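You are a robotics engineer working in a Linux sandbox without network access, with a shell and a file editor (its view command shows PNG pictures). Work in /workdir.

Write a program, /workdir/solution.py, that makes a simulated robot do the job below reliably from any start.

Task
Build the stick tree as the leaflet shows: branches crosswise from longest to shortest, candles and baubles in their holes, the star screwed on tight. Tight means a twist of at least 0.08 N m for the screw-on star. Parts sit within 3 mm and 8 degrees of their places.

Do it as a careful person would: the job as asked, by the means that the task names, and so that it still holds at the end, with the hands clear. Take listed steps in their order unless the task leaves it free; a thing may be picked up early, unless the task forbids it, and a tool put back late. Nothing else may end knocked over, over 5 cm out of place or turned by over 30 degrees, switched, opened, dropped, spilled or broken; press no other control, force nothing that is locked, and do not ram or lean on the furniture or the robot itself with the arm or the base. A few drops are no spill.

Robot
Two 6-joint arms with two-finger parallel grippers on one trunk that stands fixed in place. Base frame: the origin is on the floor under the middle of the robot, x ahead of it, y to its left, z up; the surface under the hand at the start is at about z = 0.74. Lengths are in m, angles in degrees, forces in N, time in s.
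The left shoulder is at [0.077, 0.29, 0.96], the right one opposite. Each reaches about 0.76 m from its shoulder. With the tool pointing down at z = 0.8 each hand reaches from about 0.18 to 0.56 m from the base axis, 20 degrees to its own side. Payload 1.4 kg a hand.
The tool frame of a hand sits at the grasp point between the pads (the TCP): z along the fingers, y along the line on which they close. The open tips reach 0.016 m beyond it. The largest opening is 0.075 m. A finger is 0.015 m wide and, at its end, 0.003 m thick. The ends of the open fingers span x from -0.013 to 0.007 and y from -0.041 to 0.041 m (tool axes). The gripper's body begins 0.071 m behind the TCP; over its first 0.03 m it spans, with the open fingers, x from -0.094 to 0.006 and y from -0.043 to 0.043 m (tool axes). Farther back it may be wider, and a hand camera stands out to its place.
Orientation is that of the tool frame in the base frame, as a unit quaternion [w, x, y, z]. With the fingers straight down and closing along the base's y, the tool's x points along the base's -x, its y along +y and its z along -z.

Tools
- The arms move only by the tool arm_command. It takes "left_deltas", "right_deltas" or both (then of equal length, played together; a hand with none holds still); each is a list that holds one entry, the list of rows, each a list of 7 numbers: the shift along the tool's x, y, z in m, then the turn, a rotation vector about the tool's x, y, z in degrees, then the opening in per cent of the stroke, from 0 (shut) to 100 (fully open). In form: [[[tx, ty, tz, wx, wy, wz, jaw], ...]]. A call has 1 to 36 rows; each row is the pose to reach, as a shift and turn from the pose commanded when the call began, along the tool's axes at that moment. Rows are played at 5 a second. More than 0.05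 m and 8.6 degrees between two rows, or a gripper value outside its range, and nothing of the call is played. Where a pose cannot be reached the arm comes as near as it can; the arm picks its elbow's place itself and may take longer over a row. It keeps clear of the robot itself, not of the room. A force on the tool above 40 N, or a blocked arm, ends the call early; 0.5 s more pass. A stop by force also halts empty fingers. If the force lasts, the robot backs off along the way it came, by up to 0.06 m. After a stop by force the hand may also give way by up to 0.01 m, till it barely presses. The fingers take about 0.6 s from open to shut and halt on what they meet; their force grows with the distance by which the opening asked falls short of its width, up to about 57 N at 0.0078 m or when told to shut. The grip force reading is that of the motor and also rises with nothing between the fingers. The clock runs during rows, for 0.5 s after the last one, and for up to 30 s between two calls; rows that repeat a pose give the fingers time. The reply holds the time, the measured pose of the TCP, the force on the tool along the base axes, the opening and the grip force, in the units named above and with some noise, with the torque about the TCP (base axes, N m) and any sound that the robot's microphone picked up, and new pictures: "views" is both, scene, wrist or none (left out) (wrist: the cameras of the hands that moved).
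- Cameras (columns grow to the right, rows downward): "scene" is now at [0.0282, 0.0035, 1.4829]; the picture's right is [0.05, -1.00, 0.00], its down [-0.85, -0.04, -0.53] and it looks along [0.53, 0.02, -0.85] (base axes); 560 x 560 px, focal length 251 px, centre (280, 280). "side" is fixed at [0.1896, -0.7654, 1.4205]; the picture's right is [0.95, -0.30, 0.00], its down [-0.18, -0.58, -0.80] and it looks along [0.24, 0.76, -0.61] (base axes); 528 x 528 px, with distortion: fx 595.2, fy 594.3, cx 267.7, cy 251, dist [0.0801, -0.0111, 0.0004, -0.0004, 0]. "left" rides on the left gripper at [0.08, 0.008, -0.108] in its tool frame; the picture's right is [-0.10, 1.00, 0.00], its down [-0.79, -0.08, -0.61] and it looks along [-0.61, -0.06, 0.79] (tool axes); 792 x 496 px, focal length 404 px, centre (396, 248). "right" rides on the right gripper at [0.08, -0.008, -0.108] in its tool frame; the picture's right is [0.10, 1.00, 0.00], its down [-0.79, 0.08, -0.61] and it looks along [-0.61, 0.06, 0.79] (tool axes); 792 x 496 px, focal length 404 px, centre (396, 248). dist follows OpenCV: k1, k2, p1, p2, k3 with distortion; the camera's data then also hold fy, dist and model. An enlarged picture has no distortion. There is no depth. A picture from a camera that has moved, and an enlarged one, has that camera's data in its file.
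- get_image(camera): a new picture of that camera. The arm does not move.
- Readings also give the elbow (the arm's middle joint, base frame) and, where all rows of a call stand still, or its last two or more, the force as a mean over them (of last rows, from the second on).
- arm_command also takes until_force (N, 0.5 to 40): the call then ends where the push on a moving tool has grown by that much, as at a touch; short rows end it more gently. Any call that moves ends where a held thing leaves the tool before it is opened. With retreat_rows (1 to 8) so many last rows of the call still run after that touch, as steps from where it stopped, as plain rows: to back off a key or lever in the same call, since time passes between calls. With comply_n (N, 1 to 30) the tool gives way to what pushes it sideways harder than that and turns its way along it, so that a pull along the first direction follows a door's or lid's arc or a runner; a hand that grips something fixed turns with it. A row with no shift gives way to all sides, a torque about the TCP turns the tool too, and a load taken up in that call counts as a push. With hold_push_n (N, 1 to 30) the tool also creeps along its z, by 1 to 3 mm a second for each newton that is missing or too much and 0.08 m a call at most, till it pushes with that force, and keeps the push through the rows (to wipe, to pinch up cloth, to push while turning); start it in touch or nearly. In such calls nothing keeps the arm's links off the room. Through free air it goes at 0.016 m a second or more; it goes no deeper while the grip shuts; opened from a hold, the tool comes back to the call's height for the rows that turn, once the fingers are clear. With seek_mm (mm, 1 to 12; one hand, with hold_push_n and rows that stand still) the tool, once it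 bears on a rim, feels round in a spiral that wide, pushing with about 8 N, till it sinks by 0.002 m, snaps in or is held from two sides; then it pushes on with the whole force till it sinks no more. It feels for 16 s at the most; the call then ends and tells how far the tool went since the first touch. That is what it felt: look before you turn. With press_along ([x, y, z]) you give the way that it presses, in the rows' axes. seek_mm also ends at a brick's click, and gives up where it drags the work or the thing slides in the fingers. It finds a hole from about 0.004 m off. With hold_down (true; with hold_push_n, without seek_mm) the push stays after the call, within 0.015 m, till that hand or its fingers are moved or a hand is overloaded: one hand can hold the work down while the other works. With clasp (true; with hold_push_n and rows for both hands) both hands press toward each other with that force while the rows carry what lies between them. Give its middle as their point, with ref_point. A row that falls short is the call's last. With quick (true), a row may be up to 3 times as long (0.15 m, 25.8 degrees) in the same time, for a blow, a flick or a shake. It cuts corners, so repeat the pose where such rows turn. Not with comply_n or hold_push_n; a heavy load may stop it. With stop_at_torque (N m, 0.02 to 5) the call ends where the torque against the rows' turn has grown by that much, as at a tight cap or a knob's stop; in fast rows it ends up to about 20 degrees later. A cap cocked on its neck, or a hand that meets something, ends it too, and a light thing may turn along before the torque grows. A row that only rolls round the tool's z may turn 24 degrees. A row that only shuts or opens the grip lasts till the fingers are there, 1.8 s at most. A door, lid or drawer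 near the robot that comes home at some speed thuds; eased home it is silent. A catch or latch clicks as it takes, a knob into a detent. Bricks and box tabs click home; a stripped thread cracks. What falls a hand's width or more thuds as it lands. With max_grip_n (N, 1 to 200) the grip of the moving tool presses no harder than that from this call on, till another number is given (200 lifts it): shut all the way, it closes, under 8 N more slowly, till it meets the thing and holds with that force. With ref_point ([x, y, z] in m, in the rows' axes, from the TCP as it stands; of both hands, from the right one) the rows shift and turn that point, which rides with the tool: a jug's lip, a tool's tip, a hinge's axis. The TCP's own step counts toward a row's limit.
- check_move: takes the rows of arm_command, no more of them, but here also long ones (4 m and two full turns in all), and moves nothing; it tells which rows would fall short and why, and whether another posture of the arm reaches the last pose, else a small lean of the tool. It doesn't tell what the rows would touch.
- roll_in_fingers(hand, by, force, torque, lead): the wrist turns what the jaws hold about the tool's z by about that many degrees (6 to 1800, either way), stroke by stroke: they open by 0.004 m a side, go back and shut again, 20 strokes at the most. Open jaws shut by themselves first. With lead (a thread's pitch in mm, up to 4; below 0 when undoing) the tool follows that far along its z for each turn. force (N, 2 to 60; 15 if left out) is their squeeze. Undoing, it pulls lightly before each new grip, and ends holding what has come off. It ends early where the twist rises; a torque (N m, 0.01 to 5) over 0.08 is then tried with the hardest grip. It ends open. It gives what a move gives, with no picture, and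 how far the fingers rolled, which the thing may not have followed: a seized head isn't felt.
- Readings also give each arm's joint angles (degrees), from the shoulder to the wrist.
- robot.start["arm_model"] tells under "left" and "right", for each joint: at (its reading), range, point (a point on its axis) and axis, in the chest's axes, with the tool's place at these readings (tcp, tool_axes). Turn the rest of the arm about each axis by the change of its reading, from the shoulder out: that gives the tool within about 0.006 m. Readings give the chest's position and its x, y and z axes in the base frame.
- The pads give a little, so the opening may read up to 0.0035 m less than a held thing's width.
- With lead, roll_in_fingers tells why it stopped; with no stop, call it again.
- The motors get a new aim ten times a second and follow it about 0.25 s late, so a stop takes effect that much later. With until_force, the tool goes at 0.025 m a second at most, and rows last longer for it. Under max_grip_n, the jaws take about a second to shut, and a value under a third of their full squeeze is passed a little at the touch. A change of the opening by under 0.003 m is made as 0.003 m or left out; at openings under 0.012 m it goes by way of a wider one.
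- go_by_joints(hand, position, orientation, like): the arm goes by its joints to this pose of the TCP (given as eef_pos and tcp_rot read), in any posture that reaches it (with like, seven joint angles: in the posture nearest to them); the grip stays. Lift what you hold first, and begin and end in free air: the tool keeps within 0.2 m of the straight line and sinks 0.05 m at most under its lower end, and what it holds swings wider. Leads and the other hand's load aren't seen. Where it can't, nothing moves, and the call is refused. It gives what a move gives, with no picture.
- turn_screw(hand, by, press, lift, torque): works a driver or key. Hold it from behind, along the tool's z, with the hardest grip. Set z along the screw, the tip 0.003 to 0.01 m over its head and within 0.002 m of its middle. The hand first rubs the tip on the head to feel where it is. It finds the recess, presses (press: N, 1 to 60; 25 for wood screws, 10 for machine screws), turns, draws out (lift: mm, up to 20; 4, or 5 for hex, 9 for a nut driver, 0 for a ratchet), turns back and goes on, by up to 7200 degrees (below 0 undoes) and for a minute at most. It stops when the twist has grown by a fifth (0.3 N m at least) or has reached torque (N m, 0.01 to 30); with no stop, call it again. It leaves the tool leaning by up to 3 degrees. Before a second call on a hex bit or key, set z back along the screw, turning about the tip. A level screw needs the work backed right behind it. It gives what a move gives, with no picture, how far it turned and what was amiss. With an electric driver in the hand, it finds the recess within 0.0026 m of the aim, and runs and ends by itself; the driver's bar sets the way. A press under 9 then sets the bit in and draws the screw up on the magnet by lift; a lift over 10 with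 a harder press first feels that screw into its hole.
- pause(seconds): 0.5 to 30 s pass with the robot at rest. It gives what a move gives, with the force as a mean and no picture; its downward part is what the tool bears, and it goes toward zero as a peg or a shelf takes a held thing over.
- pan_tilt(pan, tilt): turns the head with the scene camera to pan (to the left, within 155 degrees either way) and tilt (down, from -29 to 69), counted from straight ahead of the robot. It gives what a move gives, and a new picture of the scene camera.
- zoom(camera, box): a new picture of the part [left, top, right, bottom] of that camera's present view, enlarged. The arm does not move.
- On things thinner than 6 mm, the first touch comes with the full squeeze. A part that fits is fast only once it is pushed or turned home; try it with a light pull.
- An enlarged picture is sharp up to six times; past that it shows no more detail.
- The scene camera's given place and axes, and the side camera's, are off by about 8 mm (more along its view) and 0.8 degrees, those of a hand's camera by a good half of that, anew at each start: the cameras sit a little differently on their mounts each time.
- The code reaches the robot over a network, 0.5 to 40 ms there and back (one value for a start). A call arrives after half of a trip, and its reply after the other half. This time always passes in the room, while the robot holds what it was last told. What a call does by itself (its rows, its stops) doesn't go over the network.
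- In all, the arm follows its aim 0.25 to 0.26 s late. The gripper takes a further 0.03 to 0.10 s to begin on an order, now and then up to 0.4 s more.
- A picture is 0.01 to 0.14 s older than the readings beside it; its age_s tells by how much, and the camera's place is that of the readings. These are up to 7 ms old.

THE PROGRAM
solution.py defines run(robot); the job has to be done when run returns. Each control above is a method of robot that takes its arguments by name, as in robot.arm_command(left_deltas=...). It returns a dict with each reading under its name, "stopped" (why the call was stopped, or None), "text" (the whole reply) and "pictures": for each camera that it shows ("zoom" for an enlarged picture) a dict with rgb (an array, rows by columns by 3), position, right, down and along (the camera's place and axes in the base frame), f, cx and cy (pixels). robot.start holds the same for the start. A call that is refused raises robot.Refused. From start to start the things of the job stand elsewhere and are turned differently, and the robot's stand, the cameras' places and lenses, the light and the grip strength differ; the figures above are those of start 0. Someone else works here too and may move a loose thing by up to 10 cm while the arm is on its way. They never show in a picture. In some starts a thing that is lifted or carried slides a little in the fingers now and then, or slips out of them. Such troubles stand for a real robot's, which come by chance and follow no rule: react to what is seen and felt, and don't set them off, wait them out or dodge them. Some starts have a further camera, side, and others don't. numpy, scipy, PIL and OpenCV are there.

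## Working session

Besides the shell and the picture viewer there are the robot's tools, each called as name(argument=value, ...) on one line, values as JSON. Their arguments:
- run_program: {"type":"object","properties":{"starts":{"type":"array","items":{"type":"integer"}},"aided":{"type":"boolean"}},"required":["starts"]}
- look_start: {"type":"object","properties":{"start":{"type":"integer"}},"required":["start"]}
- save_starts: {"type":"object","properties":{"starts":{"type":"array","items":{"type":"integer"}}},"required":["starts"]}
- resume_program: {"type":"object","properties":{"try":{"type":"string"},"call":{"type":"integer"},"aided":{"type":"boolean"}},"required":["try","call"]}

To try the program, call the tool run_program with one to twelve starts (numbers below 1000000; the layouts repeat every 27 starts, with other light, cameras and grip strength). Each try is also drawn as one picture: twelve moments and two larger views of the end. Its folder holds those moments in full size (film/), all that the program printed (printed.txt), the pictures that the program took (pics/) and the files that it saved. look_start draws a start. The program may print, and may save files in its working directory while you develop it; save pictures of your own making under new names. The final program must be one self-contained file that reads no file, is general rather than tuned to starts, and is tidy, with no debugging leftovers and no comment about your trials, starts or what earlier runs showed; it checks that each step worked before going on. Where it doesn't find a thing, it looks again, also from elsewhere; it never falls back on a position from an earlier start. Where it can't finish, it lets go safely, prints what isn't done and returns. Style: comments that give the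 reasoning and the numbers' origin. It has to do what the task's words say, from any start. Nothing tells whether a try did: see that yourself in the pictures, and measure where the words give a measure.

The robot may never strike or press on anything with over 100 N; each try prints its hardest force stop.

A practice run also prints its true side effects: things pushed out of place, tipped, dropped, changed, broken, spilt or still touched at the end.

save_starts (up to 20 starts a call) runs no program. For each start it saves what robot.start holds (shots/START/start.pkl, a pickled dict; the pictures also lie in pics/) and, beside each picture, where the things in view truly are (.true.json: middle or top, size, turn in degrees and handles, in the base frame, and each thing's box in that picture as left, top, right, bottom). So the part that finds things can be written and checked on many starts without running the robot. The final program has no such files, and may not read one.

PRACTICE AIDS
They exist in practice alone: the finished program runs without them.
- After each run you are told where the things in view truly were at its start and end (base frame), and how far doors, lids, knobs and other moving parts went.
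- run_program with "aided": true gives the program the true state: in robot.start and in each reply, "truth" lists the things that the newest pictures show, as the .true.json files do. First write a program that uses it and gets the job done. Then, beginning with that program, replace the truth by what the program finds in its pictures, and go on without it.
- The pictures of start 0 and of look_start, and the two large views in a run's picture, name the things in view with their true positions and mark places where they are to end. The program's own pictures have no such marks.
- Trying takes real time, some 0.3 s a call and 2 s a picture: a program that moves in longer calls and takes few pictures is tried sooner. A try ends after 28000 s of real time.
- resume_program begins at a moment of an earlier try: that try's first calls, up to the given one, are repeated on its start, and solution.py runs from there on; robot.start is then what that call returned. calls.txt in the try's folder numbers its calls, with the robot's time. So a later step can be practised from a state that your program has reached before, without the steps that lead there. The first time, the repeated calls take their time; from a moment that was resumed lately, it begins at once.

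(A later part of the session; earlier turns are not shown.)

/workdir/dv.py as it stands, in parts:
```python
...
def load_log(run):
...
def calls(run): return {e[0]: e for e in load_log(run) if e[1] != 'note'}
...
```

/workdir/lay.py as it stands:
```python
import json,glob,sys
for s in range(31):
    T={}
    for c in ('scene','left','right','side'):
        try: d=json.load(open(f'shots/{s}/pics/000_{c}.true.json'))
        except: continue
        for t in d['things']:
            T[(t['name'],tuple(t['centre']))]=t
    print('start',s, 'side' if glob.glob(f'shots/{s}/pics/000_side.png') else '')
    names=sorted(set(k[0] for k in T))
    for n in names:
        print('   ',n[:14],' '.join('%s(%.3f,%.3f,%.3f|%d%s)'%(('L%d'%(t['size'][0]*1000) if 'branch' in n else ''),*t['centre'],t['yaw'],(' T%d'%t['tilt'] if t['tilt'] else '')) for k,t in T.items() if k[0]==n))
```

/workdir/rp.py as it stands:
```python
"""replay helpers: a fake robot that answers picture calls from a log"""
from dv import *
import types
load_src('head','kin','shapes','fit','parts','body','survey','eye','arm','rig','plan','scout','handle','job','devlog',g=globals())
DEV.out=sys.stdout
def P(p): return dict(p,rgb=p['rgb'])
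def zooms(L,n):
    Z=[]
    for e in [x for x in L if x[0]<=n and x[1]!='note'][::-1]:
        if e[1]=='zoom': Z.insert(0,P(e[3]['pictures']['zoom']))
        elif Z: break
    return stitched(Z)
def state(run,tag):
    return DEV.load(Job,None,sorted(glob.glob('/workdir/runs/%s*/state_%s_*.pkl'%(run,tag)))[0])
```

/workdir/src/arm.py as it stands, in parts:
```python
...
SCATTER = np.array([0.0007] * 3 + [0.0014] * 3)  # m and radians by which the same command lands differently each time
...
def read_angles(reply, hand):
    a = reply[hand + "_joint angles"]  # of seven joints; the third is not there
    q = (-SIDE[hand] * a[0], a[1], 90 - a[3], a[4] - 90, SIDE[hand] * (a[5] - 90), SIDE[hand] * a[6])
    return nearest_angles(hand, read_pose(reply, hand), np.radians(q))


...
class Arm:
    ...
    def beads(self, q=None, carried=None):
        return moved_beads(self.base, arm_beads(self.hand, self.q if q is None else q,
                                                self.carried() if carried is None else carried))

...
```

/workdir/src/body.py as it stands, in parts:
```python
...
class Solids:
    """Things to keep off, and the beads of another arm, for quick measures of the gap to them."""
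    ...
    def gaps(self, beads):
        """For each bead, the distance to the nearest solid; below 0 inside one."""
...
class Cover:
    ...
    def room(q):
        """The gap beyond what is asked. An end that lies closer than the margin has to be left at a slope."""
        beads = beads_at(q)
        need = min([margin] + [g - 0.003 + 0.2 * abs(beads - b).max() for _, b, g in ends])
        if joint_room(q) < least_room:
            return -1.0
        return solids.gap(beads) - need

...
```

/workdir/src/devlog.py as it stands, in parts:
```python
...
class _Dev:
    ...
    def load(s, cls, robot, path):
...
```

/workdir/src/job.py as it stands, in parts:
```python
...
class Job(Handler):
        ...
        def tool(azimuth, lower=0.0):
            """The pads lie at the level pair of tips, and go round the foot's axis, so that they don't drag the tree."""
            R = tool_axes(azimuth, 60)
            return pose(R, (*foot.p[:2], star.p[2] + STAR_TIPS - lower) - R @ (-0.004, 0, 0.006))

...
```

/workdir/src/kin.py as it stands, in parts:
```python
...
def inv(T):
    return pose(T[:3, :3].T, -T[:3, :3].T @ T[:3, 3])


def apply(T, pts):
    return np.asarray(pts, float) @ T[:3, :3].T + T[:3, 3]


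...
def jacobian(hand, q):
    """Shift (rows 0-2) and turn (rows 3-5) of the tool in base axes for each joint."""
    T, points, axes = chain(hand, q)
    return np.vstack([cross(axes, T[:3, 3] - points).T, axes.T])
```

```bash
cd /workdir && export OMP_NUM_THREADS=1 && sed -n 217,243p runs/023_start0/dev.txt | cut -c1-170; sed -n 305,314p runs/023_start0/dev.txt | cut -c1-170; python - <<'E'
from dv import *
C=calls('023_start0')
print(C[328][3]['text'][:900]); print(len(list(C[328][2].values())[0][0]))
E
sed -n 468,504p runs/023_start18/dev.txt | cut -c1-170; sed -n 400,428p runs/023_start9/dev.txt | cut -c1-170; sed -n '/^def find_way/,$p' src/body.py
```

```text
[234] fetch branch 6 6 right cost 2.8 play 0.008 0.008 hold [-39.   0.   7.] [ 0.67  0.   -0.74]
[235] travel left 16 rows, miss [0.4 1.2 1.4] [ 0.2   0.08  0.42  0.17 -0.03 -0.18] None
[236] travel right 13 rows, miss [-0.4  1.3  1.5] [ 0.34 -0.2   0.16  0.36 -0.38 -0.29] None
[237] pick branch 6 score 1.00 seen 85 moved 0.0005 0.1 up 1.00
[239] pick branch 6 score 0.99 seen 88 moved 0.0002 0.2 up 1.00
[240]    settle [ 1.2  0.5 -4.5] back [-2.1 -0.5  4.4]
[241]    settle [ 0.6  0.1 -0.1] back 
[241] at grip [ 0.6  0.1 -0.1] opening 0.0437 asked 0.044
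[242] gripped 0.0269 0.028
[244]    held branch 6 0.97 None [ 0.2 -0.6 -0.1  7.3  1.9 10.2]
[244] lifted 0.98 79 grip off [ 0.8 -0.7 -0.2  9.   2.  10.9]
[244] TROUBLE no free way for the right arm
[245]    held branch 6 0.97 None [ 0.   0.  -0.  -0.2 -0.  -0.6]
[245] TROUBLE no free way for the right arm
[246]    held branch 6 0.97 None [-0.   0.   0.  -0.3 -0.1 -0.5]
[246] TROUBLE no free way for the right arm
[247]    held branch 6 0.97 None [ 0.   0.   0.  -0.9  0.1 -0.6]
[247] TROUBLE no free way for the right arm
[248]    held branch 6 0.97 None [-0.   0.   0.  -1.1 -0.1 -0.5]
[248] TROUBLE no free way for the right arm
[249]    held branch 6 0.97 None [-0.   0.   0.  -1.  -0.1  0.3]
[249] TROUBLE no free way for the right arm
[250]    held branch 6 0.97 None [-0.   0.   0.  -0.4 -0.  -0.4]
[251] travel right 15 rows, miss [1.6 0.4 1.4] [-0.1  -0.06  0.38  0.32  0.07  0.22] branch 6
[252]    held branch 6 0.98 None [-0.1  0.1  0.  -1.  -0.7 -2.1]
[252] carried branch 6 score 0.99 slid 0.0001 0.1 cost 1.6 play 0.008
[257] put down branch 6 score 0.98 off 0.0011 0.1 
[320] lowered to 0.033 [ 0.2 -0.5 -0.3 -1.1  0.5 -2.2]
[321] lowered to -0.002 [-0.4 -1.4  1.7 -5.5 -3.5 -3.2]
[326] left branch 7 0.98 125 [-0.8 -0.9 -0.3 -1.8 -5.3 -4.6] foot [-0.8 -0.5  0.2  0.1  0.  -5.1]
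[326] saved n8 326
[326] endangered star [0.599 0.022 0.757] False
[326] endangered bauble [ 0.596 -0.059  0.743] False
[326] fetch branch 8 8 left cost 3.4 play 0.008 0.008 hold [-25.   0.   8.] [ 0.57  0.   -0.82]
[327] travel right 18 rows, miss [1.9 0.6 1.1] [ 0.31  0.47  0.7   0.38 -0.04 -0.28] None
[328] TROUBLE an arm fell short
[329] travel left 18 rows, miss [-11.1   3.7  -9. ] [ 1.95 -1.81 -3.72 -2.08  0.36 -0.49] None
time_s: 574.6
left_eef_pos: [0.2502, 0.0099, 0.8194]
left_tcp_rot: [0.263, 0.45, 0.84, -0.152]
left_ft_force: [1.8, 0.2, 2.9]
left_wrist_torque: [0.04, 0.04, -0.07]
left_gripper_width: 0.0444
left_finger_force: 0.0
left_joint angles: [56.2, 10.1, 0.0, 139.0, -4.4, 88.9, 0.2]
left_elbow: [0.0969, 0.2449, 1.2198]
left hand out of reach, approached as far as the arm can: row 26 (row 26: the arm would meet the robot's body; short by 0.003 m and 2.0 degrees)
right_eef_pos: [0.2561, -0.4056, 1.0014]
right_tcp_rot: [-0.019, -0.012, 1.0, 0.017]
right_ft_force: [-1.7, 2.7, -2.2]
right_wrist_torque: [-0.05, -0.01, -0.05]
right_gripper_width: 0.0749
right_finger_force: 0.1
right_joint angles: [-24.1, 0.3, 0.0, 99.9, 82.5, 89.1, -25.5]
right_elbow: [0.0801, -0.3091, 1.2242]
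left joints allow a turn about the tool's z of: [50.0, 0.0]
chest position: [-0.0, -0.0001, 0.96]
chest axes: [[1.0, 0.0, 0.0],
28
[496] travel left 15 rows, miss [ 0.7 -0.7  0.5] [-0.1   0.21  0.32  0.26 -0.14  0.14] None
[497] travel right 28 rows, miss [0.2 0.6 1.5] [ 0.13 -0.17  0.14  0.3  -0.18  0.06] None
[498] pick candle score 0.97 seen 46 moved 0.0003 1.2 up 1.00
[500] pick candle score 0.92 seen 46 moved 0.0008 2.7 up 1.00
[501]    settle [ 1.1 -0.6 -4.7] back [-0.9  0.1  1.2]
[502]    settle [ 1.4  0.5 -0.1] back 
[502] at grip [ 1.4  0.5 -0.1] opening 0.0291 asked 0.028999999999999998
[503] gripped 0.0112 0.013
[505]    held candle 0.86 None [-0.5  0.   0.1 -1.2 -6.   2. ]
[505] lifted 0.85 47 grip off [-1.3 -0.   1.1 -0.6 -1.7  1.4]
[506] travel right 14 rows, miss [-0.3  0.1 -1.1] [ 0.03 -0.28 -0.78 -0.52 -0.09 -0.2 ] candle
[507]    held candle 0.90 None [ 0.3  0.  -0.2 -0.8 -3.4  1.3]
[507] carried candle score 0.86 slid 0.0006 0.1 cost 6.4 play 0.0006
[508] travel left 13 rows, miss [ 1.5 -2.4  2.8] [-0.24  0.11  0.74  0.44  0.19  0.07] None
[510]    held candle 0.81 -40 [  2.2  -0.1  -6.3  -2.  -57.4   9.5]
[510] line up candle score 0.88 67 on 0.89 88 [  4.77   4.51 -19.47] [ 0.8 -0.5  0.6]
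[511]    settle [ 1.8  1.6 10.8] back [-0.3  1.   0.9]
[512]    settle [-1.9 -1.2 -0.7] back 
[513]    settle [0.2 0.1 3.2] back 
[514]    settle [ 1.6 -0.1  2.1] back 
[516]    held candle 0.82 7 [ 2.  -0.1 -3.6  7.  43.8  0.9]
[516] line up candle score 0.84 69 on 0.94 115 [0.13 2.13 2.48] [1.7 0.1 1.3]
[517]    settle [ 1.  -0.7 -1.2] back [ 0.6 -1.3  1. ]
[518]    settle [-0.   0.1 -2.4] back 
[519]    settle [ 1.3 -0.1  1.3] back 
[520]    settle [1.3 1.9 2.6] back 
[522]    held candle 0.79 -40 [  1.8  -0.   -4.3  -4.  -43.1   3. ]
[522] line up candle score 0.87 69 on 0.93 113 [2.   1.73 1.86] [-1.5 -0.5  0.1]
[522]    settle [2.  1.8 1.9] back [-1.  -1.5  1.7]
[523]    settle [-4.4 -0.8 -6.8] back 
[524]    settle [-4.8 -1.2 -1.7] back 
[525]    settle [-3.  -0.1  2.7] back 
[527]    held candle 0.60 -40 [-0.5  0.1  1.4 -0.3  8.6  1.1]
[527] line up candle score 0.91 65 on 0.75 106 [-2.49  2.96  4.48] [-0.8  0.   0.2]
[527] TROUBLE a straight way is out of the right arm's reach
[528] TROUBLE a straight way is out of the right arm's reach
[529] TROUBLE a straight way is out of the right arm's reach
[432]    settle [ 1.2  0.6 -0.4] back [-0.8  0.6  0.4]
[433]    settle [ 1.1 -0.2  1. ] back 
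[434]    settle [-1.4 -1.5 -4.1] back 
[435]    settle [-3.  -2.4 -0.3] back 
[437]    held candle 0.94 None [ 0.3  0.1 -0.5 -1.9 -5.2  0.2]
[437] line up candle score 0.91 70 on 0.98 115 [-2.65 -2.62 -0.09] [-0.2  0.  -0.1]
[437]    settle [-2.6 -2.6 -0.1] back [-0.8  0.6  0.5]
[438]    settle [-0.9 -1.7 -0.2] back 
[439]    settle [-1.2 -2.  -0.9] back 
[440]    settle [ 1.8 -0.2  2.5] back 
[442]    held candle 0.93 None [ 0.4 -0.2 -0.9  1.5 -8.5 -0.8]
[442] line up candle score 0.95 66 on 0.98 114 [1.78 0.06 2.51] [ 0.1 -0.2  0.1]
[442]    settle [1.8 0.1 2.5] back [-0.8  0.6  0.4]
[443]    settle [-0.4 -0.5  2. ] back 
[444]    settle [-1.2 -0.4 -2.5] back 
[445]    settle [ 0.9  0.4 -0.3] back 
[447]    held candle 0.95 None [ 0.3 -0.  -0.6  0.1 -7.1  0.2]
[447] line up candle score 0.95 65 on 0.97 114 [ 0.77  0.36 -0.15] [-0.1 -0.1  0.1]
[447]    settle [ 0.8  0.4 -0.2] back [-0.8  0.6  0.4]
[448]    settle [-0.9 -0.3  1.9] back 
[449]    settle [-1.3 -0.5 -1.9] back 
[450]    settle [-0.5  0.6 -1.1] back 
[452]    held candle 0.96 None [ 0.3  0.1 -0.5 -1.3 -6.2  1.4]
[452] line up candle score 0.95 64 on 0.97 114 [-0.29  0.4  -1.16] [0.  0.  0.1]
[455]    held candle 0.92 None [ 0.4 -0.1 -0.7  2.2 -5.  -1.1]
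[455] tip [-0.5  0.1  6.2] scores 0.89 0.97 carrier [ 3. 14.] -0.7750974840257261
[457] TROUBLE a straight way is out of the right arm's reach
[459] travel left 11 rows, miss [-0.3 -0.9  1.4] [-0.1  -0.04  0.26  0.38 -0.04  0.2 ] None
[460] travel right 18 rows, miss [-1.5  0.5  1.3] [ 0.02 -0.26  0.02  0.34 -0.08 -0.05] None
def find_way(start, goal, beads_at, joint_room, solids, margin, rng):
    """Joint angles from start to goal whose straight links keep `margin` from the solids, or None.
    Two trees grow toward each other, from near the direct line outward; then corners are cut."""
    ends = [(q, beads_at(q), solids.gap(beads_at(q))) for q in (start, goal)]
    least_room = min(2, joint_room(start) - 0.1, joint_room(goal) - 0.1)

    def room(q):
        """The gap beyond what is asked. An end that lies closer than the margin has to be left at a slope."""
        beads = beads_at(q)
        need = min([margin] + [g - 0.003 + 0.2 * abs(beads - b).max() for _, b, g in ends])
        if joint_room(q) < least_room:
            return -1.0
        return solids.gap(beads) - need

    def reach(a, b):
        """The share of the way from a to b that is free."""
        length, s = max(abs(b - a) @ (0.6, 0.6, 0.5, 0.3, 0.25, 0.15), 1e-6), 0.0
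        step = 0.004
        while s < 1:
            ahead = min(1.0, s + step / length)
            spare = room(a + ahead * (b - a))
            if spare < 0:
                return s
            s, step = ahead, max(0.006, spare)
        return 1.0

    if reach(start, goal) == 1:
        return [start, goal]
    trees = [[[start]], [[goal]]]
    for attempt in range(600):
        aim = start + rng.random() * (goal - start) + rng.normal(size=6) * min(0.15 + attempt / 150, 0.9)
        aim[1] -= 0.1
        ways = []
        for tree in trees if attempt % 2 else trees[::-1]:
            near = min(tree, key=lambda way: abs(way[-1] - aim).sum())
            share = reach(near[-1], aim)
            if share < 0.15:
                break
            aim = near[-1] + (share if share == 1 else 0.8 * share) * (aim - near[-1])
            tree.append(near + [aim])
            ways.append(tree[-1])
        if len(ways) == 2 and np.allclose(ways[0][-1], ways[1][-1]):
            first, second = ways if attempt % 2 else ways[::-1]
            way = first + second[-2::-1]
            for _ in range(25):
                i, j = np.sort(rng.integers(0, len(way) - 1, 2))
                a, b = (way[k] + rng.choice([0, rng.random(), 1]) * (way[k + 1] - way[k]) for k in (i, j))
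                if i < j and reach(a, b) == 1:
                    way = way[:i + 1] + [a, b] + way[j + 1:]
                    way = [q for k, q in enumerate(way) if k == 0 or abs(q - way[k - 1]).max() > 1e-9]
            return way
    return None
```

```bash
cd /workdir && export OMP_NUM_THREADS=1 && cat src/arm.py | sed -n 1,200p; sed -n '/^JOINT_LOW/,/^$/p' src/kin.py
```

```text
# ---------------------------------------------------------------- where an arm truly is

# The readings miss the true hand by degrees. Pictures of known things show that this model leaves about
# 0.4 mm: its terms, with the mean and spread that they have before the first picture.
OFFSET, SAG, LASH, BASE, MOUNT = (slice(6 * i, 6 * i + 6) for i in range(5))
MODEL_MEAN = np.concatenate([
    np.radians([0, 0.25, -0.1, 0, 0, 0]),                      # zero of each joint
    np.radians([0, 0.04, 0.02, 0.62, 1.0, 0.3]),               # its give for each N m of weight
    np.radians([-0.17, -0.06, -0.02, -0.04, -0.07, -0.06]),    # half its backlash
    np.zeros(3), np.radians([0, -0.9, 0]),                     # the shoulder's place and tilt
    [0.0001, -0.0005, -0.0003], np.zeros(3)])                  # the camera on the hand, beyond its fit to the fingers
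MODEL_SPREAD = np.concatenate([
    np.radians([1.0, 0.6, 0.7, 2.2, 2.0, 2.5]), np.radians([0.001, 0.03, 0.06, 0.2, 0.5, 0.3]),
    np.radians([0.02, 0.02, 0.02, 0.02, 0.03, 0.02]), [0.011, 0.008, 0.003], np.radians([0.2, 0.4, 0.01]),
    [0.0003] * 3, np.radians([0.1] * 3)])
UNMODELLED = np.radians([0.035, 0.02, 0.02, 0.04, 0.05, 0.05])
# A joint comes to rest behind its command. The terms of that lag in degrees, as fitted to some hundred moves,
# and their spread from one robot to the next.
LAG_MEAN, LAG_SPREAD = np.radians([
    ([0.34, 0.26, 0.84, 0.49, 0.49, 0.54], [0.08, 0.15, 0.15, 0.1, 0.1, 0.1]),      # friction
    ([0, 0.096, 0, 0.45, 1.3, 0], [0.001, 0.015, 0.02, 0.1, 0.3, 0.001]),           # more of it for each N m of weight
    ([0, 0.03, 0.08, 0.055, 0.1, 0.06], [0.01, 0.02, 0.03, 0.03, 0.03, 0.03]),      # and for each degree of the last row
    ([0, -0.1, 0.49, 0, 0, 0], [0.03, 0.1, 0.15, 0.08, 0.05, 0.05]),                # a bias
    ([0, 0, 0.057, 0, -0.2, 0], [0.001, 0.015, 0.03, 0.1, 0.2, 0.001]),             # more of it for each N m
    ([0] * 6, [0.08, 0.12, 0.15, 0.12, 0.1, 0.1]),                                  # what holds only here, going up
    ([0] * 6, [0.08, 0.12, 0.15, 0.12, 0.1, 0.1]),                                  # and going down
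]).transpose(1, 0, 2).reshape(2, -1)
NEARBY = slice(30, 42)
SCATTER = np.array([0.0007] * 3 + [0.0014] * 3)  # m and radians by which the same command lands differently each time
STIFFNESS = np.array([80, 80, 80, 10, 10, 10])  # N m for each radian that a joint lies behind its command
DENSITY = 550  # of wood, for the weight of what is held


def read_pose(reply, hand):
    w, x, y, z = reply[hand + "_tcp_rot"]
    return pose(Rotation.from_quat([x, y, z, w]).as_matrix(), reply[hand + "_eef_pos"])


def nearest_angles(hand, T, q):
    """Joint angles that suit both a pose, read to 0.05 mm and 0.04 degrees, and angles read to 0.03 degrees."""
    weight = np.array([10, 10, 10, 0.7, 0.7, 0.7])
    A = jacobian(hand, q) * weight[:, None]
    return q + np.linalg.solve(A.T @ A + np.eye(6), A.T @ (weight * difference(T, forward(hand, q))))


def read_angles(reply, hand):
    a = reply[hand + "_joint angles"]  # of seven joints; the third is not there
    q = (-SIDE[hand] * a[0], a[1], 90 - a[3], a[4] - 90, SIDE[hand] * (a[5] - 90), SIDE[hand] * a[6])
    return nearest_angles(hand, read_pose(reply, hand), np.radians(q))


def weight_on_joints(hand, q):
    """The torque (N m) of the links' rough weights about each joint."""
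    T, points, axes = chain(hand, q)
    torque = np.zeros(6)
    for mass, centre, joints in ((1.0, (points[1] + points[2]) / 2, 2), (1.6, 0.45 * points[2] + 0.55 * points[3], 3),
                                 (0.5, points[4], 4), (0.8, apply(T, (-0.04, 0, -0.11)), 6)):
        lever = centre - points[:joints]
        torque[:joints] += 9.81 * mass * (lever[:, 0] * axes[:joints, 1] - lever[:, 1] * axes[:joints, 0])
    return torque


def spread_at(point):
    """Turns a shift and a turn about the origin into the shift at `point` and that turn."""
    M = np.eye(6)
    M[:3, 3:] = cross(np.eye(3), point).T
    return M


class Arm:
    """One arm: its motors' angles, and the model that tells from them where the hand truly is."""

    def __init__(self, hand, start):
        self.hand = hand
        self.read = read_angles(start, hand)
        self.aim, self.adrift = self.read.copy(), True  # the commanded angles, and whether they are only roughly known
        self.lash = np.zeros(6)  # -1 to 1: the side of its backlash at which each joint lies
        self.lag, self.lag_doubt = LAG_MEAN.copy(), np.diag(LAG_SPREAD ** 2)
        self.opening = self.jaw = FULL_OPENING  # as measured and as commanded
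        self.camera_mount = self.told_mount = inv(read_pose(start, hand)) @ told_pose(start["pictures"][hand])
        self.model, self.doubt = MODEL_MEAN.copy(), np.diag(MODEL_SPREAD ** 2)
        self.shoulder = np.array([SHOULDER_X, SIDE[hand] * SHOULDER_Y, SHOULDER_Z])
        self.held = self.grip = None  # a part in the fingers, and its pose in the tool's frame
        self.adopt()

    def adopt(self):
        base, mount = self.model[BASE], self.model[MOUNT]
        self.base = shifted(turned(np.eye(4), base[3:], self.shoulder), base[:3])
        self.from_base = inv(self.base)
        self.mount = self.camera_mount @ pose(rot(mount[3:]), mount[:3])

    def error(self, q, lash=0.0):
        return self.model[OFFSET] + self.model[SAG] * weight_on_joints(self.hand, q) + self.model[LASH] * lash

    @property
    def q(self):
        """The true joint angles; all plans are made in these."""
        return self.read + self.error(self.read, self.lash)

    def motors(self, q):
        return q - self.error(q - self.model[OFFSET])

    def lag_terms(self, going, q, step):
        weight, speed = weight_on_joints(self.hand, q), np.minimum(np.degrees(abs(step)), 3)
        terms = going, going * abs(weight), going * speed, 1, weight, going > 0, going < 0
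        return np.hstack([np.diag(term * np.ones(6)) for term in terms])

    def lead(self, going, q, step=0.0):
        """How far the command has to lead each joint to move it down (-1) or up (1), or to let it rest (0)."""
        lead = self.lag_terms(going, q, step) @ self.lag
        if self.held:
            T, points, axes = chain(self.hand, q)
            centre = apply(T @ self.grip, self.held.shape.bounds[0])
            lead += 9.81 * DENSITY * self.held.shape.volume * cross(axes, centre - points)[:, 2] / STIFFNESS
        return lead

    def scatter(self, q):
        """The covariance with which the joints' commands land."""
        spread = np.linalg.pinv(jacobian(self.hand, q), 0.01) * SCATTER
        return spread @ spread.T + np.radians(0.05) ** 2 * np.eye(6)

    def learn_lag(self, going, way, step):
        """A Kalman step from where the joints came to rest after a way through free air, `way` radians long."""
        keep = np.ones(len(self.lag))
        keep[NEARBY] = math.exp(-0.03 - way)
        self.lag *= keep
        self.lag_doubt = np.outer(keep, keep) * self.lag_doubt + np.diag((1 - keep ** 2) * LAG_SPREAD ** 2)
        q, moving = self.q, going != 0
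        H = self.lag_terms(going, q, step)[moving]
        news = (self.aim - self.read - self.lead(going, q, step))[moving]
        spread = H @ self.lag_doubt @ H.T + self.scatter(q)[np.ix_(moving, moving)]
        if news @ np.linalg.solve(spread, news) < 40:  # else the hand has met something
            gain = self.lag_doubt @ H.T @ np.linalg.inv(spread)
            self.lag, self.lag_doubt = self.lag + gain @ news, self.lag_doubt - gain @ H @ self.lag_doubt

    def tool(self, q=None):
        return self.base @ forward(self.hand, self.q if q is None else q)

    def solve(self, T):
        return inverse(self.hand, self.from_base @ T)

    def room(self, q):
        return -90.0 if q is None else room_in_joints(q - self.model[OFFSET])

    def carried(self, opening=None, held=True):
        """The beads of the hand, and of what it holds, in the tool's frame."""
        beads = hand_beads(self.hand, self.opening if opening is None else opening)
        return np.vstack([beads, moved_beads(self.grip, self.held.shape.beads)]) if held and self.held else beads

    def beads(self, q=None, carried=None):
        return moved_beads(self.base, arm_beads(self.hand, self.q if q is None else q,
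                                                self.carried() if carried is None else carried))

    def moved(self, path, read):
        """Follow the backlash along the way that the motors went."""
        for a, b in zip([self.read] + path, path + [read]):
            self.lash = np.clip(self.lash - (b - a) / np.minimum(self.model[LASH], -2e-4), -1, 1)
        self.read = read

    def camera_terms(self):
        """The camera's pose, its change with the model's terms, and the spread that the model leaves."""
        q = self.q
        tool = self.tool(q)
        T = tool @ self.mount
        joints = spread_at(T[:3, 3] - tool[:3, 3]) @ jacobian(self.hand, q)
        H = np.hstack([joints, joints * weight_on_joints(self.hand, self.read), joints * self.lash,
                       spread_at(T[:3, 3] - self.shoulder), np.kron(np.eye(2), T[:3, :3])])
        return T, H, joints * UNMODELLED ** 2 @ joints.T + np.diag([1e-4 ** 2] * 3 + [2e-4 ** 2] * 3)

    def camera(self):
        T, H, rest = self.camera_terms()
        return Thing(None, T, H @ self.doubt @ H.T + rest, self.hand)

    def learn(self, camera):
        """A Kalman step from a fitted camera. The fit began with this model's doubt, which is taken out again."""
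        T, H, rest = self.camera_terms()
        before = H @ self.doubt @ H.T + rest
        gain = self.doubt @ H.T @ np.linalg.inv(before)
        self.model = self.model + gain @ difference(camera.T, T)
        self.doubt = self.doubt - gain @ (before - camera.covariance) @ gain.T
        self.adopt()
JOINT_LOW = np.radians([-148, -88, -85, -178, -88, -118])
JOINT_HIGH = np.radians([148, 118, 88, -2, 88, 118])
FOREARM_LENGTH = float(np.hypot(*FOREARM))
FOREARM_RISE = float(np.arctan2(FOREARM[1], FOREARM[0]))
```

```bash
cd /workdir && export OMP_NUM_THREADS=1 && cat > t64.py <<'E'
from rp import *
np.set_printoptions(precision=2)
for run,lo,hi in (('023_start18',510,525),('023_start9',428,457)):
    for e in load_log(run):
        if e[1]=='note' and e[2]['tag']=='lag' and lo<=e[0]<=hi:
            d=e[2]; print(e[0],d['hand'],np.degrees(d['q']).round(),d['going'].astype(int),np.degrees(d['lag']),np.degrees(d['lag']-d['told']))
job=state('023_start0','n8'); C=calls('023_start0'); arm=job.arms['left']
S=Solids([job.bench.room[1]])
for n in (328,335,342,349):
    q=read_angles(C[n][3],'left'); b=arm.beads(q); g=S.gaps(b); i=g.argmin(); print(n,g[i],b[i],apply(inv(arm.tool(q)),b[i,:3]),[l for l in C[n][3]['text'].split('\n') if 'reach' in l][0][60:])
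E
python t64.py; grep "fetch candle" runs/023_start9/dev.txt runs/023_start18/dev.txt
```

```text
511 right [ 13.  65.  55. -34.  53.  60.] [ 0  1 -1 -1  1  1] [0.2  1.02 0.83 0.12 1.08 0.41] [ 0.2  -0.37  1.47  0.88  0.05 -0.23]
512 right [ 13.  65.  57. -33.  53.  60.] [-1  1  1  1  1  1] [-0.4   1.2   0.74  0.89  1.01  0.42] [-0.08 -0.22 -0.46  0.16 -0.03 -0.24]
513 right [ 13.  65.  55. -34.  53.  60.] [-1  1  1  1  1  1] [-0.35  1.67  2.32  1.93  1.01  0.78] [ 0.02  0.25  1.25  1.05 -0.03  0.23]
514 right [ 13.  64.  54. -34.  52.  60.] [-1  1  1  1  1  1] [-0.42  2.17  3.24  2.23  1.12  0.82] [-0.07  0.86  2.12  1.29  0.1   0.25]
517 right [ 13.  66.  57. -32.  55.  61.] [-1  1  1  1  1  1] [-0.41  2.02  2.43  1.68  1.09  0.82] [-0.06  0.72  1.24  0.7  -0.08  0.17]
518 right [ 13.  66.  59. -31.  55.  62.] [ 1 -1 -1 -1 -1 -1] [ 0.3  -1.83 -1.21 -1.28 -0.7  -0.83] [-0.02  0.08 -0.42 -0.47  0.09 -0.21]
519 right [ 13.  66.  58. -31.  55.  61.] [ 1 -1 -1 -1 -1 -1] [ 0.19 -1.65 -0.5  -0.8  -0.5  -0.39] [-0.1   0.1   0.34  0.06  0.24  0.27]
520 right [ 13.  66.  58. -31.  55.  61.] [ 1 -1 -1 -1 -1 -1] [ 0.45 -1.96 -0.65 -1.23 -0.73 -0.66] [ 0.17 -0.18  0.12 -0.31 -0.07 -0.06]
523 right [ 13.  70.  67. -27.  53.  62.] [ 1  1  1 -1 -1 -1] [ 0.4   0.87 -1.1  -1.41 -0.89 -0.95] [ 0.08 -0.46 -2.1  -0.52 -0.22 -0.36]
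524 right [ 14.  70.  66. -28.  53.  62.] [ 1  1  1 -1 -1 -1] [ 0.27  0.88 -0.11 -0.38 -0.52 -0.56] [-0.05 -0.46 -1.1   0.48  0.16  0.04]
525 right [ 13.  70.  66. -27.  53.  62.] [ 1  1  1 -1 -1 -1] [ 0.34  0.49 -0.06 -0.7  -0.59 -0.69] [ 0.02 -0.86 -1.05  0.15  0.09 -0.09]
428 right [ 18.  62.  59. -17.  38.  67.] [-1  1  1  1  1  1] [-0.25  1.69  2.47  1.51  0.86  0.48] [ 0.06  0.39  1.42  0.79 -0.03 -0.09]
429 right [ 18.  63.  60. -16.  38.  67.] [-1  1  1  1  1  1] [-0.3   1.49  0.89  0.48  0.84  0.26] [ 0.    0.28 -0.26 -0.26 -0.04 -0.28]
430 right [ 18.  61.  57. -18.  38.  67.] [-1  1  1  1  1  1] [-0.34  2.77  3.71  2.13  1.06  0.6 ] [-0.03  1.44  2.64  1.41  0.19  0.12]
433 right [ 18.  64.  62. -15.  38.  67.] [-1  1  1  1  1  1] [-0.42  1.07  0.61  0.26  1.07  0.46] [-0.12 -0.33 -0.5  -0.47  0.14 -0.03]
434 right [ 18.  63.  62. -16.  38.  67.] [-1  1  1  1  1  1] [-0.49  1.74  1.05  0.84  1.1   0.56] [-0.15  0.38 -0.13  0.17  0.15  0.07]
435 right [ 18.  66.  66. -14.  38.  67.] [-1  1  1  1  1  1] [-0.48 -0.78 -3.37 -1.1   0.92  0.65] [-0.11 -2.27 -4.42 -1.82 -0.07  0.18]
438 right [ 18.  65.  64. -14.  38.  67.] [0 1 1 1 1 1] [-0.15 -0.42 -2.68 -1.2   0.93  0.67] [-0.14 -1.88 -3.73 -1.9  -0.04  0.2 ]
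439 right [ 18.  64.  62. -16.  38.  67.] [0 1 1 1 1 1] [-0.12  0.81 -0.29  0.33  0.84  0.79] [-0.1  -0.62 -1.32 -0.38 -0.11  0.25]
440 right [ 18.  62.  59. -17.  38.  67.] [0 1 1 1 1 1] [-0.17  1.91  2.42  1.51  0.99  0.78] [-0.15  0.48  1.46  0.75  0.09  0.2 ]
443 right [ 18.  65.  64. -14.  38.  67.] [-1  1  1  1  1  1] [-0.36 -0.23 -1.61 -0.72  0.81  0.48] [-0.   -1.6  -2.7  -1.45 -0.1  -0.13]
444 right [ 18.  64.  63. -15.  38.  67.] [-1  1  1  1  1  1] [-0.42  0.66 -0.61 -0.18  0.99  0.57] [-0.04 -0.6  -1.75 -0.91  0.11 -0.02]
445 right [ 18.  63.  60. -16.  38.  67.] [-1  1  1  1  1  1] [-0.29  2.16  2.68  1.55  0.72  0.68] [ 0.09  0.83  1.61  0.82 -0.19  0.1 ]
448 right [ 18.  64.  63. -15.  38.  67.] [-1  1  1  1  1  1] [-0.39  0.34 -0.5  -0.02  0.92  0.42] [-0.04 -1.02 -1.6  -0.73  0.07 -0.18]
449 right [ 18.  64.  62. -15.  38.  67.] [-1  1  1  1  1  1] [-0.4   1.1   0.38  0.53  0.96  0.58] [-0.03 -0.17 -0.73 -0.22  0.09  0.03]
450 right [ 18.  63.  62. -15.  38.  67.] [-1  1  1  1  1  1] [-0.31  1.18  0.5   0.45  0.97  0.6 ] [ 0.05 -0.14 -0.54 -0.33  0.08  0.06]
328 0.018629954507038905 [0.2  0.12 0.86 0.02] [ 0.08  0.01 -0.12] w 26 (row 26: the arm would meet the robot's body; short by 0.003 m and 2.0 degrees)
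335 0.0206089291192257 [0.2  0.12 0.86 0.02] [ 0.08  0.01 -0.11] w 17 (row 17: the arm would meet the robot's body; short by 0.009 m and 1.0 degrees)
342 0.019680630261802213 [0.2  0.12 0.86 0.02] [ 0.08  0.01 -0.12] w 17 (row 17: the arm would meet the robot's body; short by 0.01 m and 1.0 degrees)
349 0.020466007124834196 [0.2  0.12 0.86 0.02] [ 0.08  0.01 -0.11] w 17 (row 17: the arm would meet the robot's body; short by 0.01 m and 1.0 degrees)
runs/023_start9/dev.txt:[360] fetch candle 9 right cost 6.2 play 0.008 0.0006 hold [-9.  0. 53.] [ 0.64  0.   -0.77]
runs/023_start9/dev.txt:[466] fetch candle 10 right cost 2.3 play 0.008 0.008 hold [-6.  0. 40.] [ 0.64  0.   -0.77]
runs/023_start9/dev.txt:[498] fetch candle 11 left cost 2.7 play 0.008 0.008 hold [-9.  0. 53.] [ 0.64  0.   -0.77]
runs/023_start9/dev.txt:[530] fetch candle 12 right cost 4.1 play 0.008 0.008 hold [-7.  0. 38.] [ 0.83  0.   -0.56]
runs/023_start18/dev.txt:[466] fetch candle 10 right cost 2.5 play 0.008 0.008 hold [-6.  0. 40.] [ 0.64  0.   -0.77]
runs/023_start18/dev.txt:[495] fetch candle 9 right cost 9.6 play 0.008 0.0006 hold [-11.   0.  50.] [ 0.83  0.   -0.56]
```

```bash
cd /workdir && ls runs/023_start18/film start0/pics; cat t50.py; sed -n '/^def inverse/,/^def jacobian/p;/^def room_in_joints/,/^$/p' src/kin.py; python -c "
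import json
d=json.load(open('start0/pics/000_scene.json')); print(d.keys())"
```

```text
runs/023_start18/film:
00_0s.png
01_27s.png
02_56s.png
03_106s.png
04_145s.png
05_187s.png
06_240s.png
07_309s.png
08_388s.png
09_544s.png
10_680s.png
11_837s.png

start0/pics:
000_left.json
000_left.png
000_right.json
000_right.png
000_scene.json
000_scene.png
000_side.json
000_side.png
from sim2 import *
DEV.out=io.StringIO()
start=pickle.load(open('shots/0/start.pkl','rb'))
order=eval(sys.argv[1])
for fx,fy,yaw in eval(sys.argv[2]):
    job=Dry(start,Bench(pose(None,(fx,fy,0.749)))); job.bench.foot.T=job.bench.foot.T@pose(rot_z(yaw)); out=[]
    for i in order:
        seat=job.seats[i]; m=best_move(job.arms.values(),job.spot_of(seat,job.solids()),limit=20)
        out.append('%d:%s'%(i,'%.1f%s'%(m[0],m[1].arm.hand[0]) if m else '--'))
        job.take_in(seat,part(seat.name,seat.pose(job.bench.foot)),seat.pose(job.bench.foot))
    print(fx,fy,yaw,' '.join(out),flush=True)
def inverse(hand, T):
    """Joint angles for a tool pose (elbow up), or None beyond the arm's length."""
    x, z = T[:3, 0], T[:3, 2]
    w = T[:3, 3] - TCP_ASIDE * x - TCP_AHEAD * z - (SHOULDER_X, SIDE[hand] * SHOULDER_Y, SHOULDER_Z)
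    q1 = math.atan2(w[1], w[0])
    c, s = math.cos(q1), math.sin(q1)
    z_out, z_side = c * z[0] + s * z[1], -s * z[0] + c * z[1]
    q5 = math.asin(max(-1.0, min(1.0, z_side)))
    lean = math.atan2(-z_out, -z[2])
    r = math.hypot(w[0], w[1]) - SHOULDER_OUT + WRIST * math.sin(lean)
    h = w[2] + WRIST * math.cos(lean)
    d = math.hypot(r, h)
    if not 0.06 < d < UPPER_ARM + FOREARM_LENGTH:
        return None
    at_shoulder = math.acos((UPPER_ARM ** 2 + d * d - FOREARM_LENGTH ** 2) / (2 * UPPER_ARM * d))
    at_elbow = math.acos((UPPER_ARM ** 2 + FOREARM_LENGTH ** 2 - d * d) / (2 * UPPER_ARM * FOREARM_LENGTH))
    q2 = math.atan2(r, h) - at_shoulder
    q3 = at_elbow - math.pi / 2 - FOREARM_RISE
    ahead = np.array([c * math.cos(lean), s * math.cos(lean), -math.sin(lean)])
    q6 = math.atan2(x @ cross(z, ahead), -(x @ ahead))
    return np.array([q1, q2, q3, lean - q2 + q3, q5, q6])


def room_in_joints(q):
def room_in_joints(q):
    """Degrees left to the nearest joint limit; below 0 out of reach. Within 12 degrees of straight the
    """Degrees left to the nearest joint limit; below 0 out of reach. Within 12 degrees of straight the
    elbow has only 3 mm of reach in hand, so that counts as its limit."""
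    elbow has only 3 mm of reach in hand, so that counts as its limit."""
    if q is None:
    if q is None:
        return -90.0
        return -90.0
    straight = math.radians(78) - FOREARM_RISE - q[2]
    straight = math.radians(78) - FOREARM_RISE - q[2]
    return math.degrees(min((q - JOINT_LOW).min(), (JOINT_HIGH - q).min(), straight))
    return math.degrees(min((q - JOINT_LOW).min(), (JOINT_HIGH - q).min(), straight))



def jacobian(hand, q):
dict_keys(['position', 'right', 'down', 'along', 'f', 'cx', 'cy', 'age_s'])
```

View /workdir/runs/023_start9/film.png

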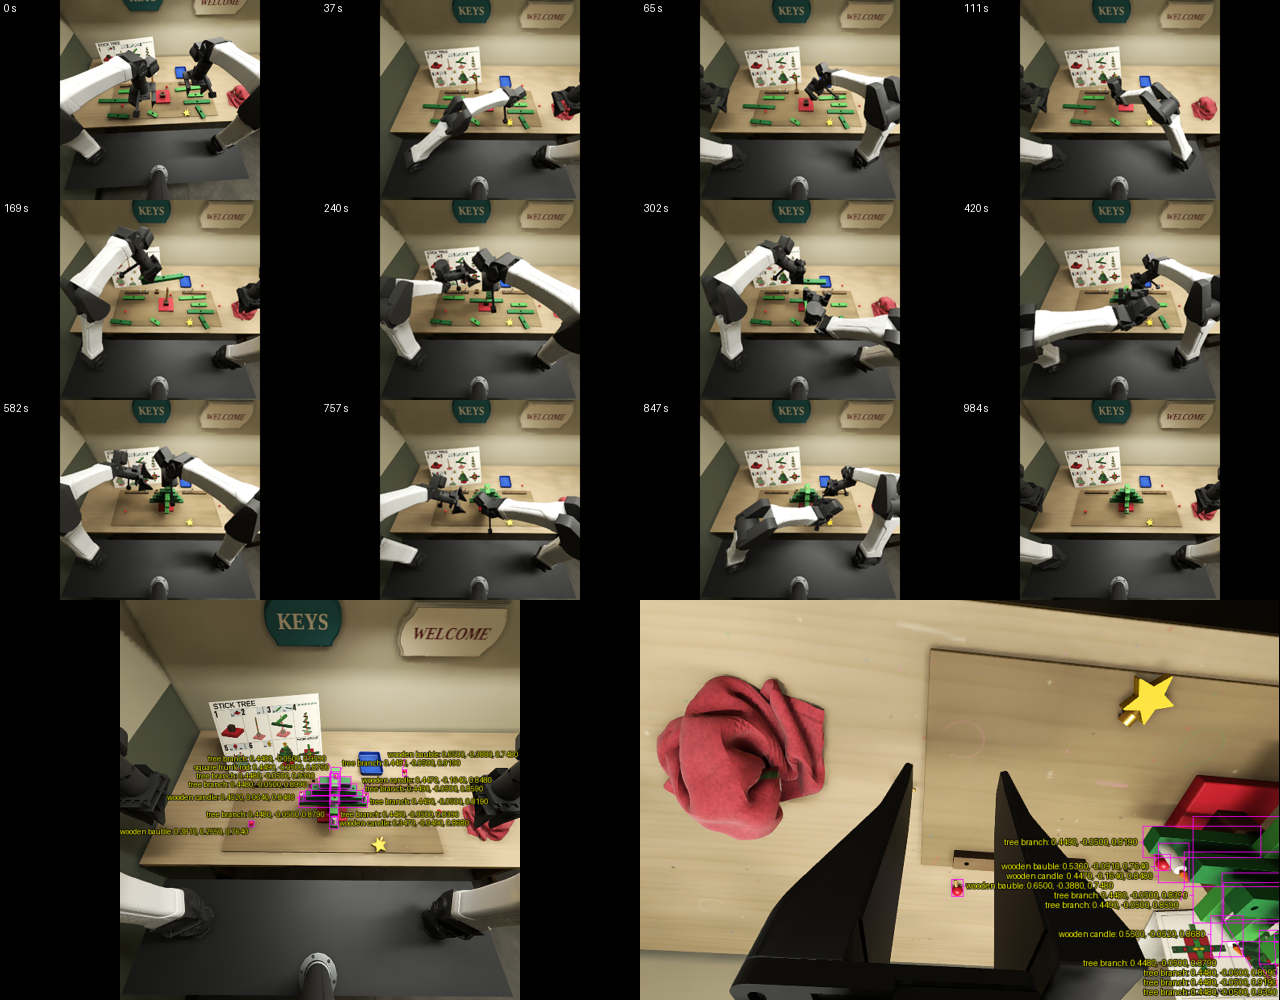

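```bash
cd /workdir && export OMP_NUM_THREADS=1 && cat sim2.py; python - <<'E'
from rp import *
for q in ([18,63,62,-16,38,67],[13,65,55,-34,53,60],[13,40,20,-34,53,60],[13,40,20,-34,80,60]):
    J=jacobian('right',np.radians(q)); print(np.linalg.svd(J)[1], np.degrees(np.sqrt(((np.linalg.inv(J)*SCATTER)**2).sum(1))), np.degrees(np.sqrt(((np.linalg.pinv(J,.01)*SCATTER)**2).sum(1))))
E
python lay.py 2>/dev/null | cut -c1-60 | head -30
```

```text
"""offline: the planning logic alone, on the saved layouts"""
from rp import *
import time, io
def layout(s,rng):
    T={}
    for c in ('scene','left','right','side'):
        try: d=json.load(open(f'shots/{s}/pics/000_{c}.true.json'))
        except: continue
        for t in d['things']: T[(t['name'],tuple(t['centre']))]=t
    T=list(T.values()); rod=[t for t in T if 'rod' in t['name']][0]
    F=pose(None,np.array([*rod['centre'][:2],0.749])-[0.125,0.075,0]); b=Bench(F)
    b.loose.append(part('rod',b.fixed[0].T.copy()))
    for i in (0,1,6,7): b.loose.append(part('candle',b.rack_holes()[i][1]))
    for t in T:
        c=np.array(t['centre'])
        if 'branch' in t['name']:
            k=int(np.argmin(abs(np.array(BRANCH_LENGTHS)-t['size'][0]))); R=rot_z(t['yaw'])
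            if t['tilt']>1: R=max((R@rot(np.radians(t['tilt'])*np.array([np.cos(a),np.sin(a),0])) for a in np.radians(np.arange(0,360,3))),key=lambda R:Solids([b.fixed[3],b.room[0]]).gap(moved_beads(pose(R,c),SHAPES['branch %d'%(k+1)].beads)))
            b.loose.append(part('branch %d'%(k+1),pose(R,c)))
        if 'bauble' in t['name']:
            R,h=resting('bauble') if t['tilt']>30 else (np.eye(3),0)
            R=rot_z(rng.uniform(0,360))@R; p=c-R[:,2]*0.0155; p[2]=b.floor(c)+h
            b.loose.append(part('bauble',pose(R,p)))
    for name in b.missing(KIT): b.loose.append(scatter(b,name,rng,name=='bauble'))
    return b
def scatter(b,name,rng,stand=False,near=None):
    while True:
        R,h=(np.eye(3),0) if stand else resting(name)
        R=rot_z(rng.uniform(0,360))@R
        p=b.frame[:3,3]+(rng.uniform(-.17,.18),rng.uniform(-.4,.4),0) if near is None else near+(*rng.uniform(-.07,.07,2),0)
        p[2]=b.floor(p)+h
        t=part(name,pose(R,p-R@SHAPES[name].bounds[0]*(1,1,0))); B=moved_beads(t.T,t.shape.beads)
        if len({b.floor(x) for x in B[:,:3]})==1 and 0.23<p[0]<0.58 and Solids([x for x in b.things() if x.name!='board']).gap(B)>0.01: return t
class Dry(Job):
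    def __init__(s,start,bench):
        s.robot=types.SimpleNamespace(start=start,Refused=KeyError); Job.__init__(s,s.robot); s.bench=bench; s.notes=[]
    def pick(s,thing,reach):
        s.bench.loose.remove(thing); reach.arm.held=thing; reach.arm.grip=inv(reach.hold.T); reach.arm.opening=reach.hold.width-0.001
    def put_down(s,arm,T,rack):
        t=arm.held; r=s.resting_spot(t,T,rack).cheapest(arm,s.present_hold(arm),MEASURED); assert r
        arm.held=None; t.T=r.T if not rack else pose(r.T[:3,:3],T[:3,3]); t.T=pose(t.T[:3,:3],T[:3,3]); s.bench.loose.append(t); s.notes.append('mv:'+t.name.replace('branch ','b')+('R' if rack else ''))
    def fill(s,seats):
        arm,seat=s.fetch(seats); r=s.spot_of(seat,s.solids()).cheapest(arm,s.present_hold(arm),MEASURED); assert r
        if r.cost>4: s.notes.append('%d:%.0f'%(s.seats.index(seat),r.cost))
        t,arm.held=arm.held,None; s.take_in(seat,t,seat.pose(s.bench.foot))
def dry(s,seed,mess=0):
    rng=np.random.default_rng(seed); job=Dry(pickle.load(open(f'shots/{s}/start.pkl','rb')),layout(s,rng)); t0=time.time(); worst=0
    try:
        while job.empty_seats():
            t1=time.time(); name=job.empty_seats()[0].name
            if rng.random()<mess and name!='rod':
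                t=[t for t in job.bench.loose if t.name==name][0]; job.bench.loose.remove(t)
                job.bench.loose.append(scatter(job.bench,name,rng,near=t.p.copy())); job.notes.append('!'+name.replace('branch ','b'))
            job.make_room(); job.fill(job.empty_seats(name)); worst=max(worst,time.time()-t1)
        res='ok'
    except Trouble as t:
        res='FAIL %s %s'%(t,[(x.p-job.bench.foot.p).round(3).tolist()+[round(heading(x.T[:,2] if x.T[2,2]<.8 else x.T[:,0]))] for x in job.bench.loose if x.name==name]); pickle.dump((s,job.bench.frame,[(x.name,x.T) for x in job.bench.loose],[x.thing is not None for x in job.seats]),open('tmp/fail_%d_%d.pkl'%(s,seed),'wb'))
    print(s,job.bench.foot.p[:2].round(2),res,' '.join(job.notes),'%.0f s (%.0f)'%(time.time()-t0,worst),flush=True)
if __name__=='__main__':
    DEV.out=io.StringIO()
    for s in eval(sys.argv[1]): dry(s,s+int(sys.argv[2]),float(sys.argv[3]))
def failed(s,seed):
    s,frame,loose,filled=pickle.load(open('tmp/fail_%d_%d.pkl'%(s,seed),'rb'))
    job=Dry(pickle.load(open(f'shots/{s}/start.pkl','rb')),Bench(frame)); job.bench.loose=[part(n,T) for n,T in loose]
    for seat,f in zip(job.seats,filled):
        if f: job.take_in(seat,part(seat.name,seat.pose(job.bench.foot)),seat.pose(job.bench.foot))
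    return job
def desc(tool):
    z=tool[:3,2]; return 'az%4.0f p%3.0f ytilt%3.0f'%(wrap(heading(tool[:3,1])-90),np.degrees(np.arccos(-z[2]))*(-1 if tool[2,0]>0.01 else 1),np.degrees(np.arcsin(tool[2,1])))
def why(job,spot,n=6):
    """least tight options, with the bead that is tightest"""
    R=[]
    for hold in holds(spot.name):
        for arm in job.arms.values():
            for T,rank in spot.poses:
                tool=T@hold.T
                if tool[2,2]>0.2: continue
                qs=[arm.solve(x) for x in (tool,stand_off(tool),shifted(tool,spot.lift*UP))]; room=min(map(arm.room,qs))
                if room<-2: continue
                carried=hand_beads(arm.hand,hold.width+0.0012); worst=None
                    B=arm.beads(q,carried); t=arm.tool(q); need=np.minimum(0.0008+0.035*np.linalg.norm(B[:,:3]-t[:3,3],axis=1),0.01); g=spot.solids[arm.hand].gaps(B); i=np.argmin(g/need)
                    if worst is None or g[i]/need[i]<worst[0]: worst=(g[i]/need[i],k,g[i],(apply(inv(t),B[i,:3])*1000).round(),B[i,:3].round(3))
                R.append((min(worst[0],room/6),arm.hand,desc(tool),'room %.0f'%room,'hc %.1f rank %d'%(hold.cost,rank),(hold.T[:3,3]*1000).round(),'g/need %.2f at%d gap %.4f'%worst[:3],worst[3],worst[4],np.degrees(qs[int(np.argmin([arm.room(q) for q in qs]))]).round()))
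    for r in sorted(R,key=lambda r:-r[0])[:n]: print('  ',*r[1:])
[1.9418 1.3462 0.9838 0.3911 0.2671 0.025 ] [0.0808 0.7013 1.4205 0.7856 0.0887 0.1397] [0.0808 0.7013 1.4205 0.7856 0.0887 0.1397]
[2.0063 1.339  0.9107 0.3999 0.2211 0.0363] [0.0767 0.4862 0.9854 0.6062 0.0931 0.1732] [0.0767 0.4862 0.9854 0.6062 0.0931 0.1732]
[1.9864 1.261  0.9626 0.3565 0.2018 0.088 ] [0.0905 0.213  0.3851 0.3225 0.0883 0.1934] [0.0905 0.213  0.3851 0.3225 0.0883 0.1934]
[2.0324 1.1971 0.9229 0.3645 0.1345 0.04  ] [0.0884 0.312  0.5775 0.8964 0.0857 0.6613] [0.0884 0.312  0.5775 0.8964 0.0857 0.6613]
start 0 side
    square trunk r (0.574,0.075,0.855|-90)
    tree branch L250(0.449,0.262,0.759|-90) L225(0.509,-0.26
    wooden bauble (0.593,-0.043,0.764|-40) (0.603,-0.222,0.7
    wooden candle (0.572,0.165,0.783|-90) (0.572,-0.165,0.78
start 1 side
    square trunk r (0.574,0.075,0.855|-90)
    tree branch L250(0.443,0.390,0.759|-3) L225(0.509,-0.262
    wooden bauble (0.448,0.231,0.764|-134) (0.572,-0.275,0.7
    wooden candle (0.572,0.165,0.783|-90) (0.572,-0.165,0.78
start 2 side
    square trunk r (0.574,0.125,0.855|-90)
    tree branch L250(0.362,0.426,0.759|-95) L225(0.534,-0.24
    wooden bauble (0.542,0.404,0.757|66 T75) (0.610,-0.180,0
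    wooden candle (0.572,0.215,0.783|-90) (0.572,-0.115,0.78
start 3 side
    square trunk r (0.574,0.125,0.855|-90)
    tree branch L250(0.449,0.312,0.759|-90) L225(0.476,-0.27
    wooden bauble (0.531,0.149,0.764|-29) (0.613,-0.279,0.75
    wooden candle (0.572,0.215,0.783|-90) (0.572,-0.115,0.78
start 4 side
    square trunk r (0.574,0.125,0.855|-90)
    tree branch L250(0.449,0.312,0.759|-90) L225(0.525,-0.16
    wooden bauble (0.501,0.200,0.764|-147) (0.604,-0.163,0.7
    wooden candle (0.572,0.215,0.783|-90) (0.572,-0.115,0.78
start 5 side
    square trunk r (0.524,0.125,0.855|-90)
    tree branch L250(0.399,0.312,0.759|-90) L225(0.459,-0.21
    wooden bauble (0.499,0.073,0.764|15) (0.482,-0.061,0.764
    wooden candle (0.522,0.215,0.783|-90) (0.522,-0.115,0.78
```

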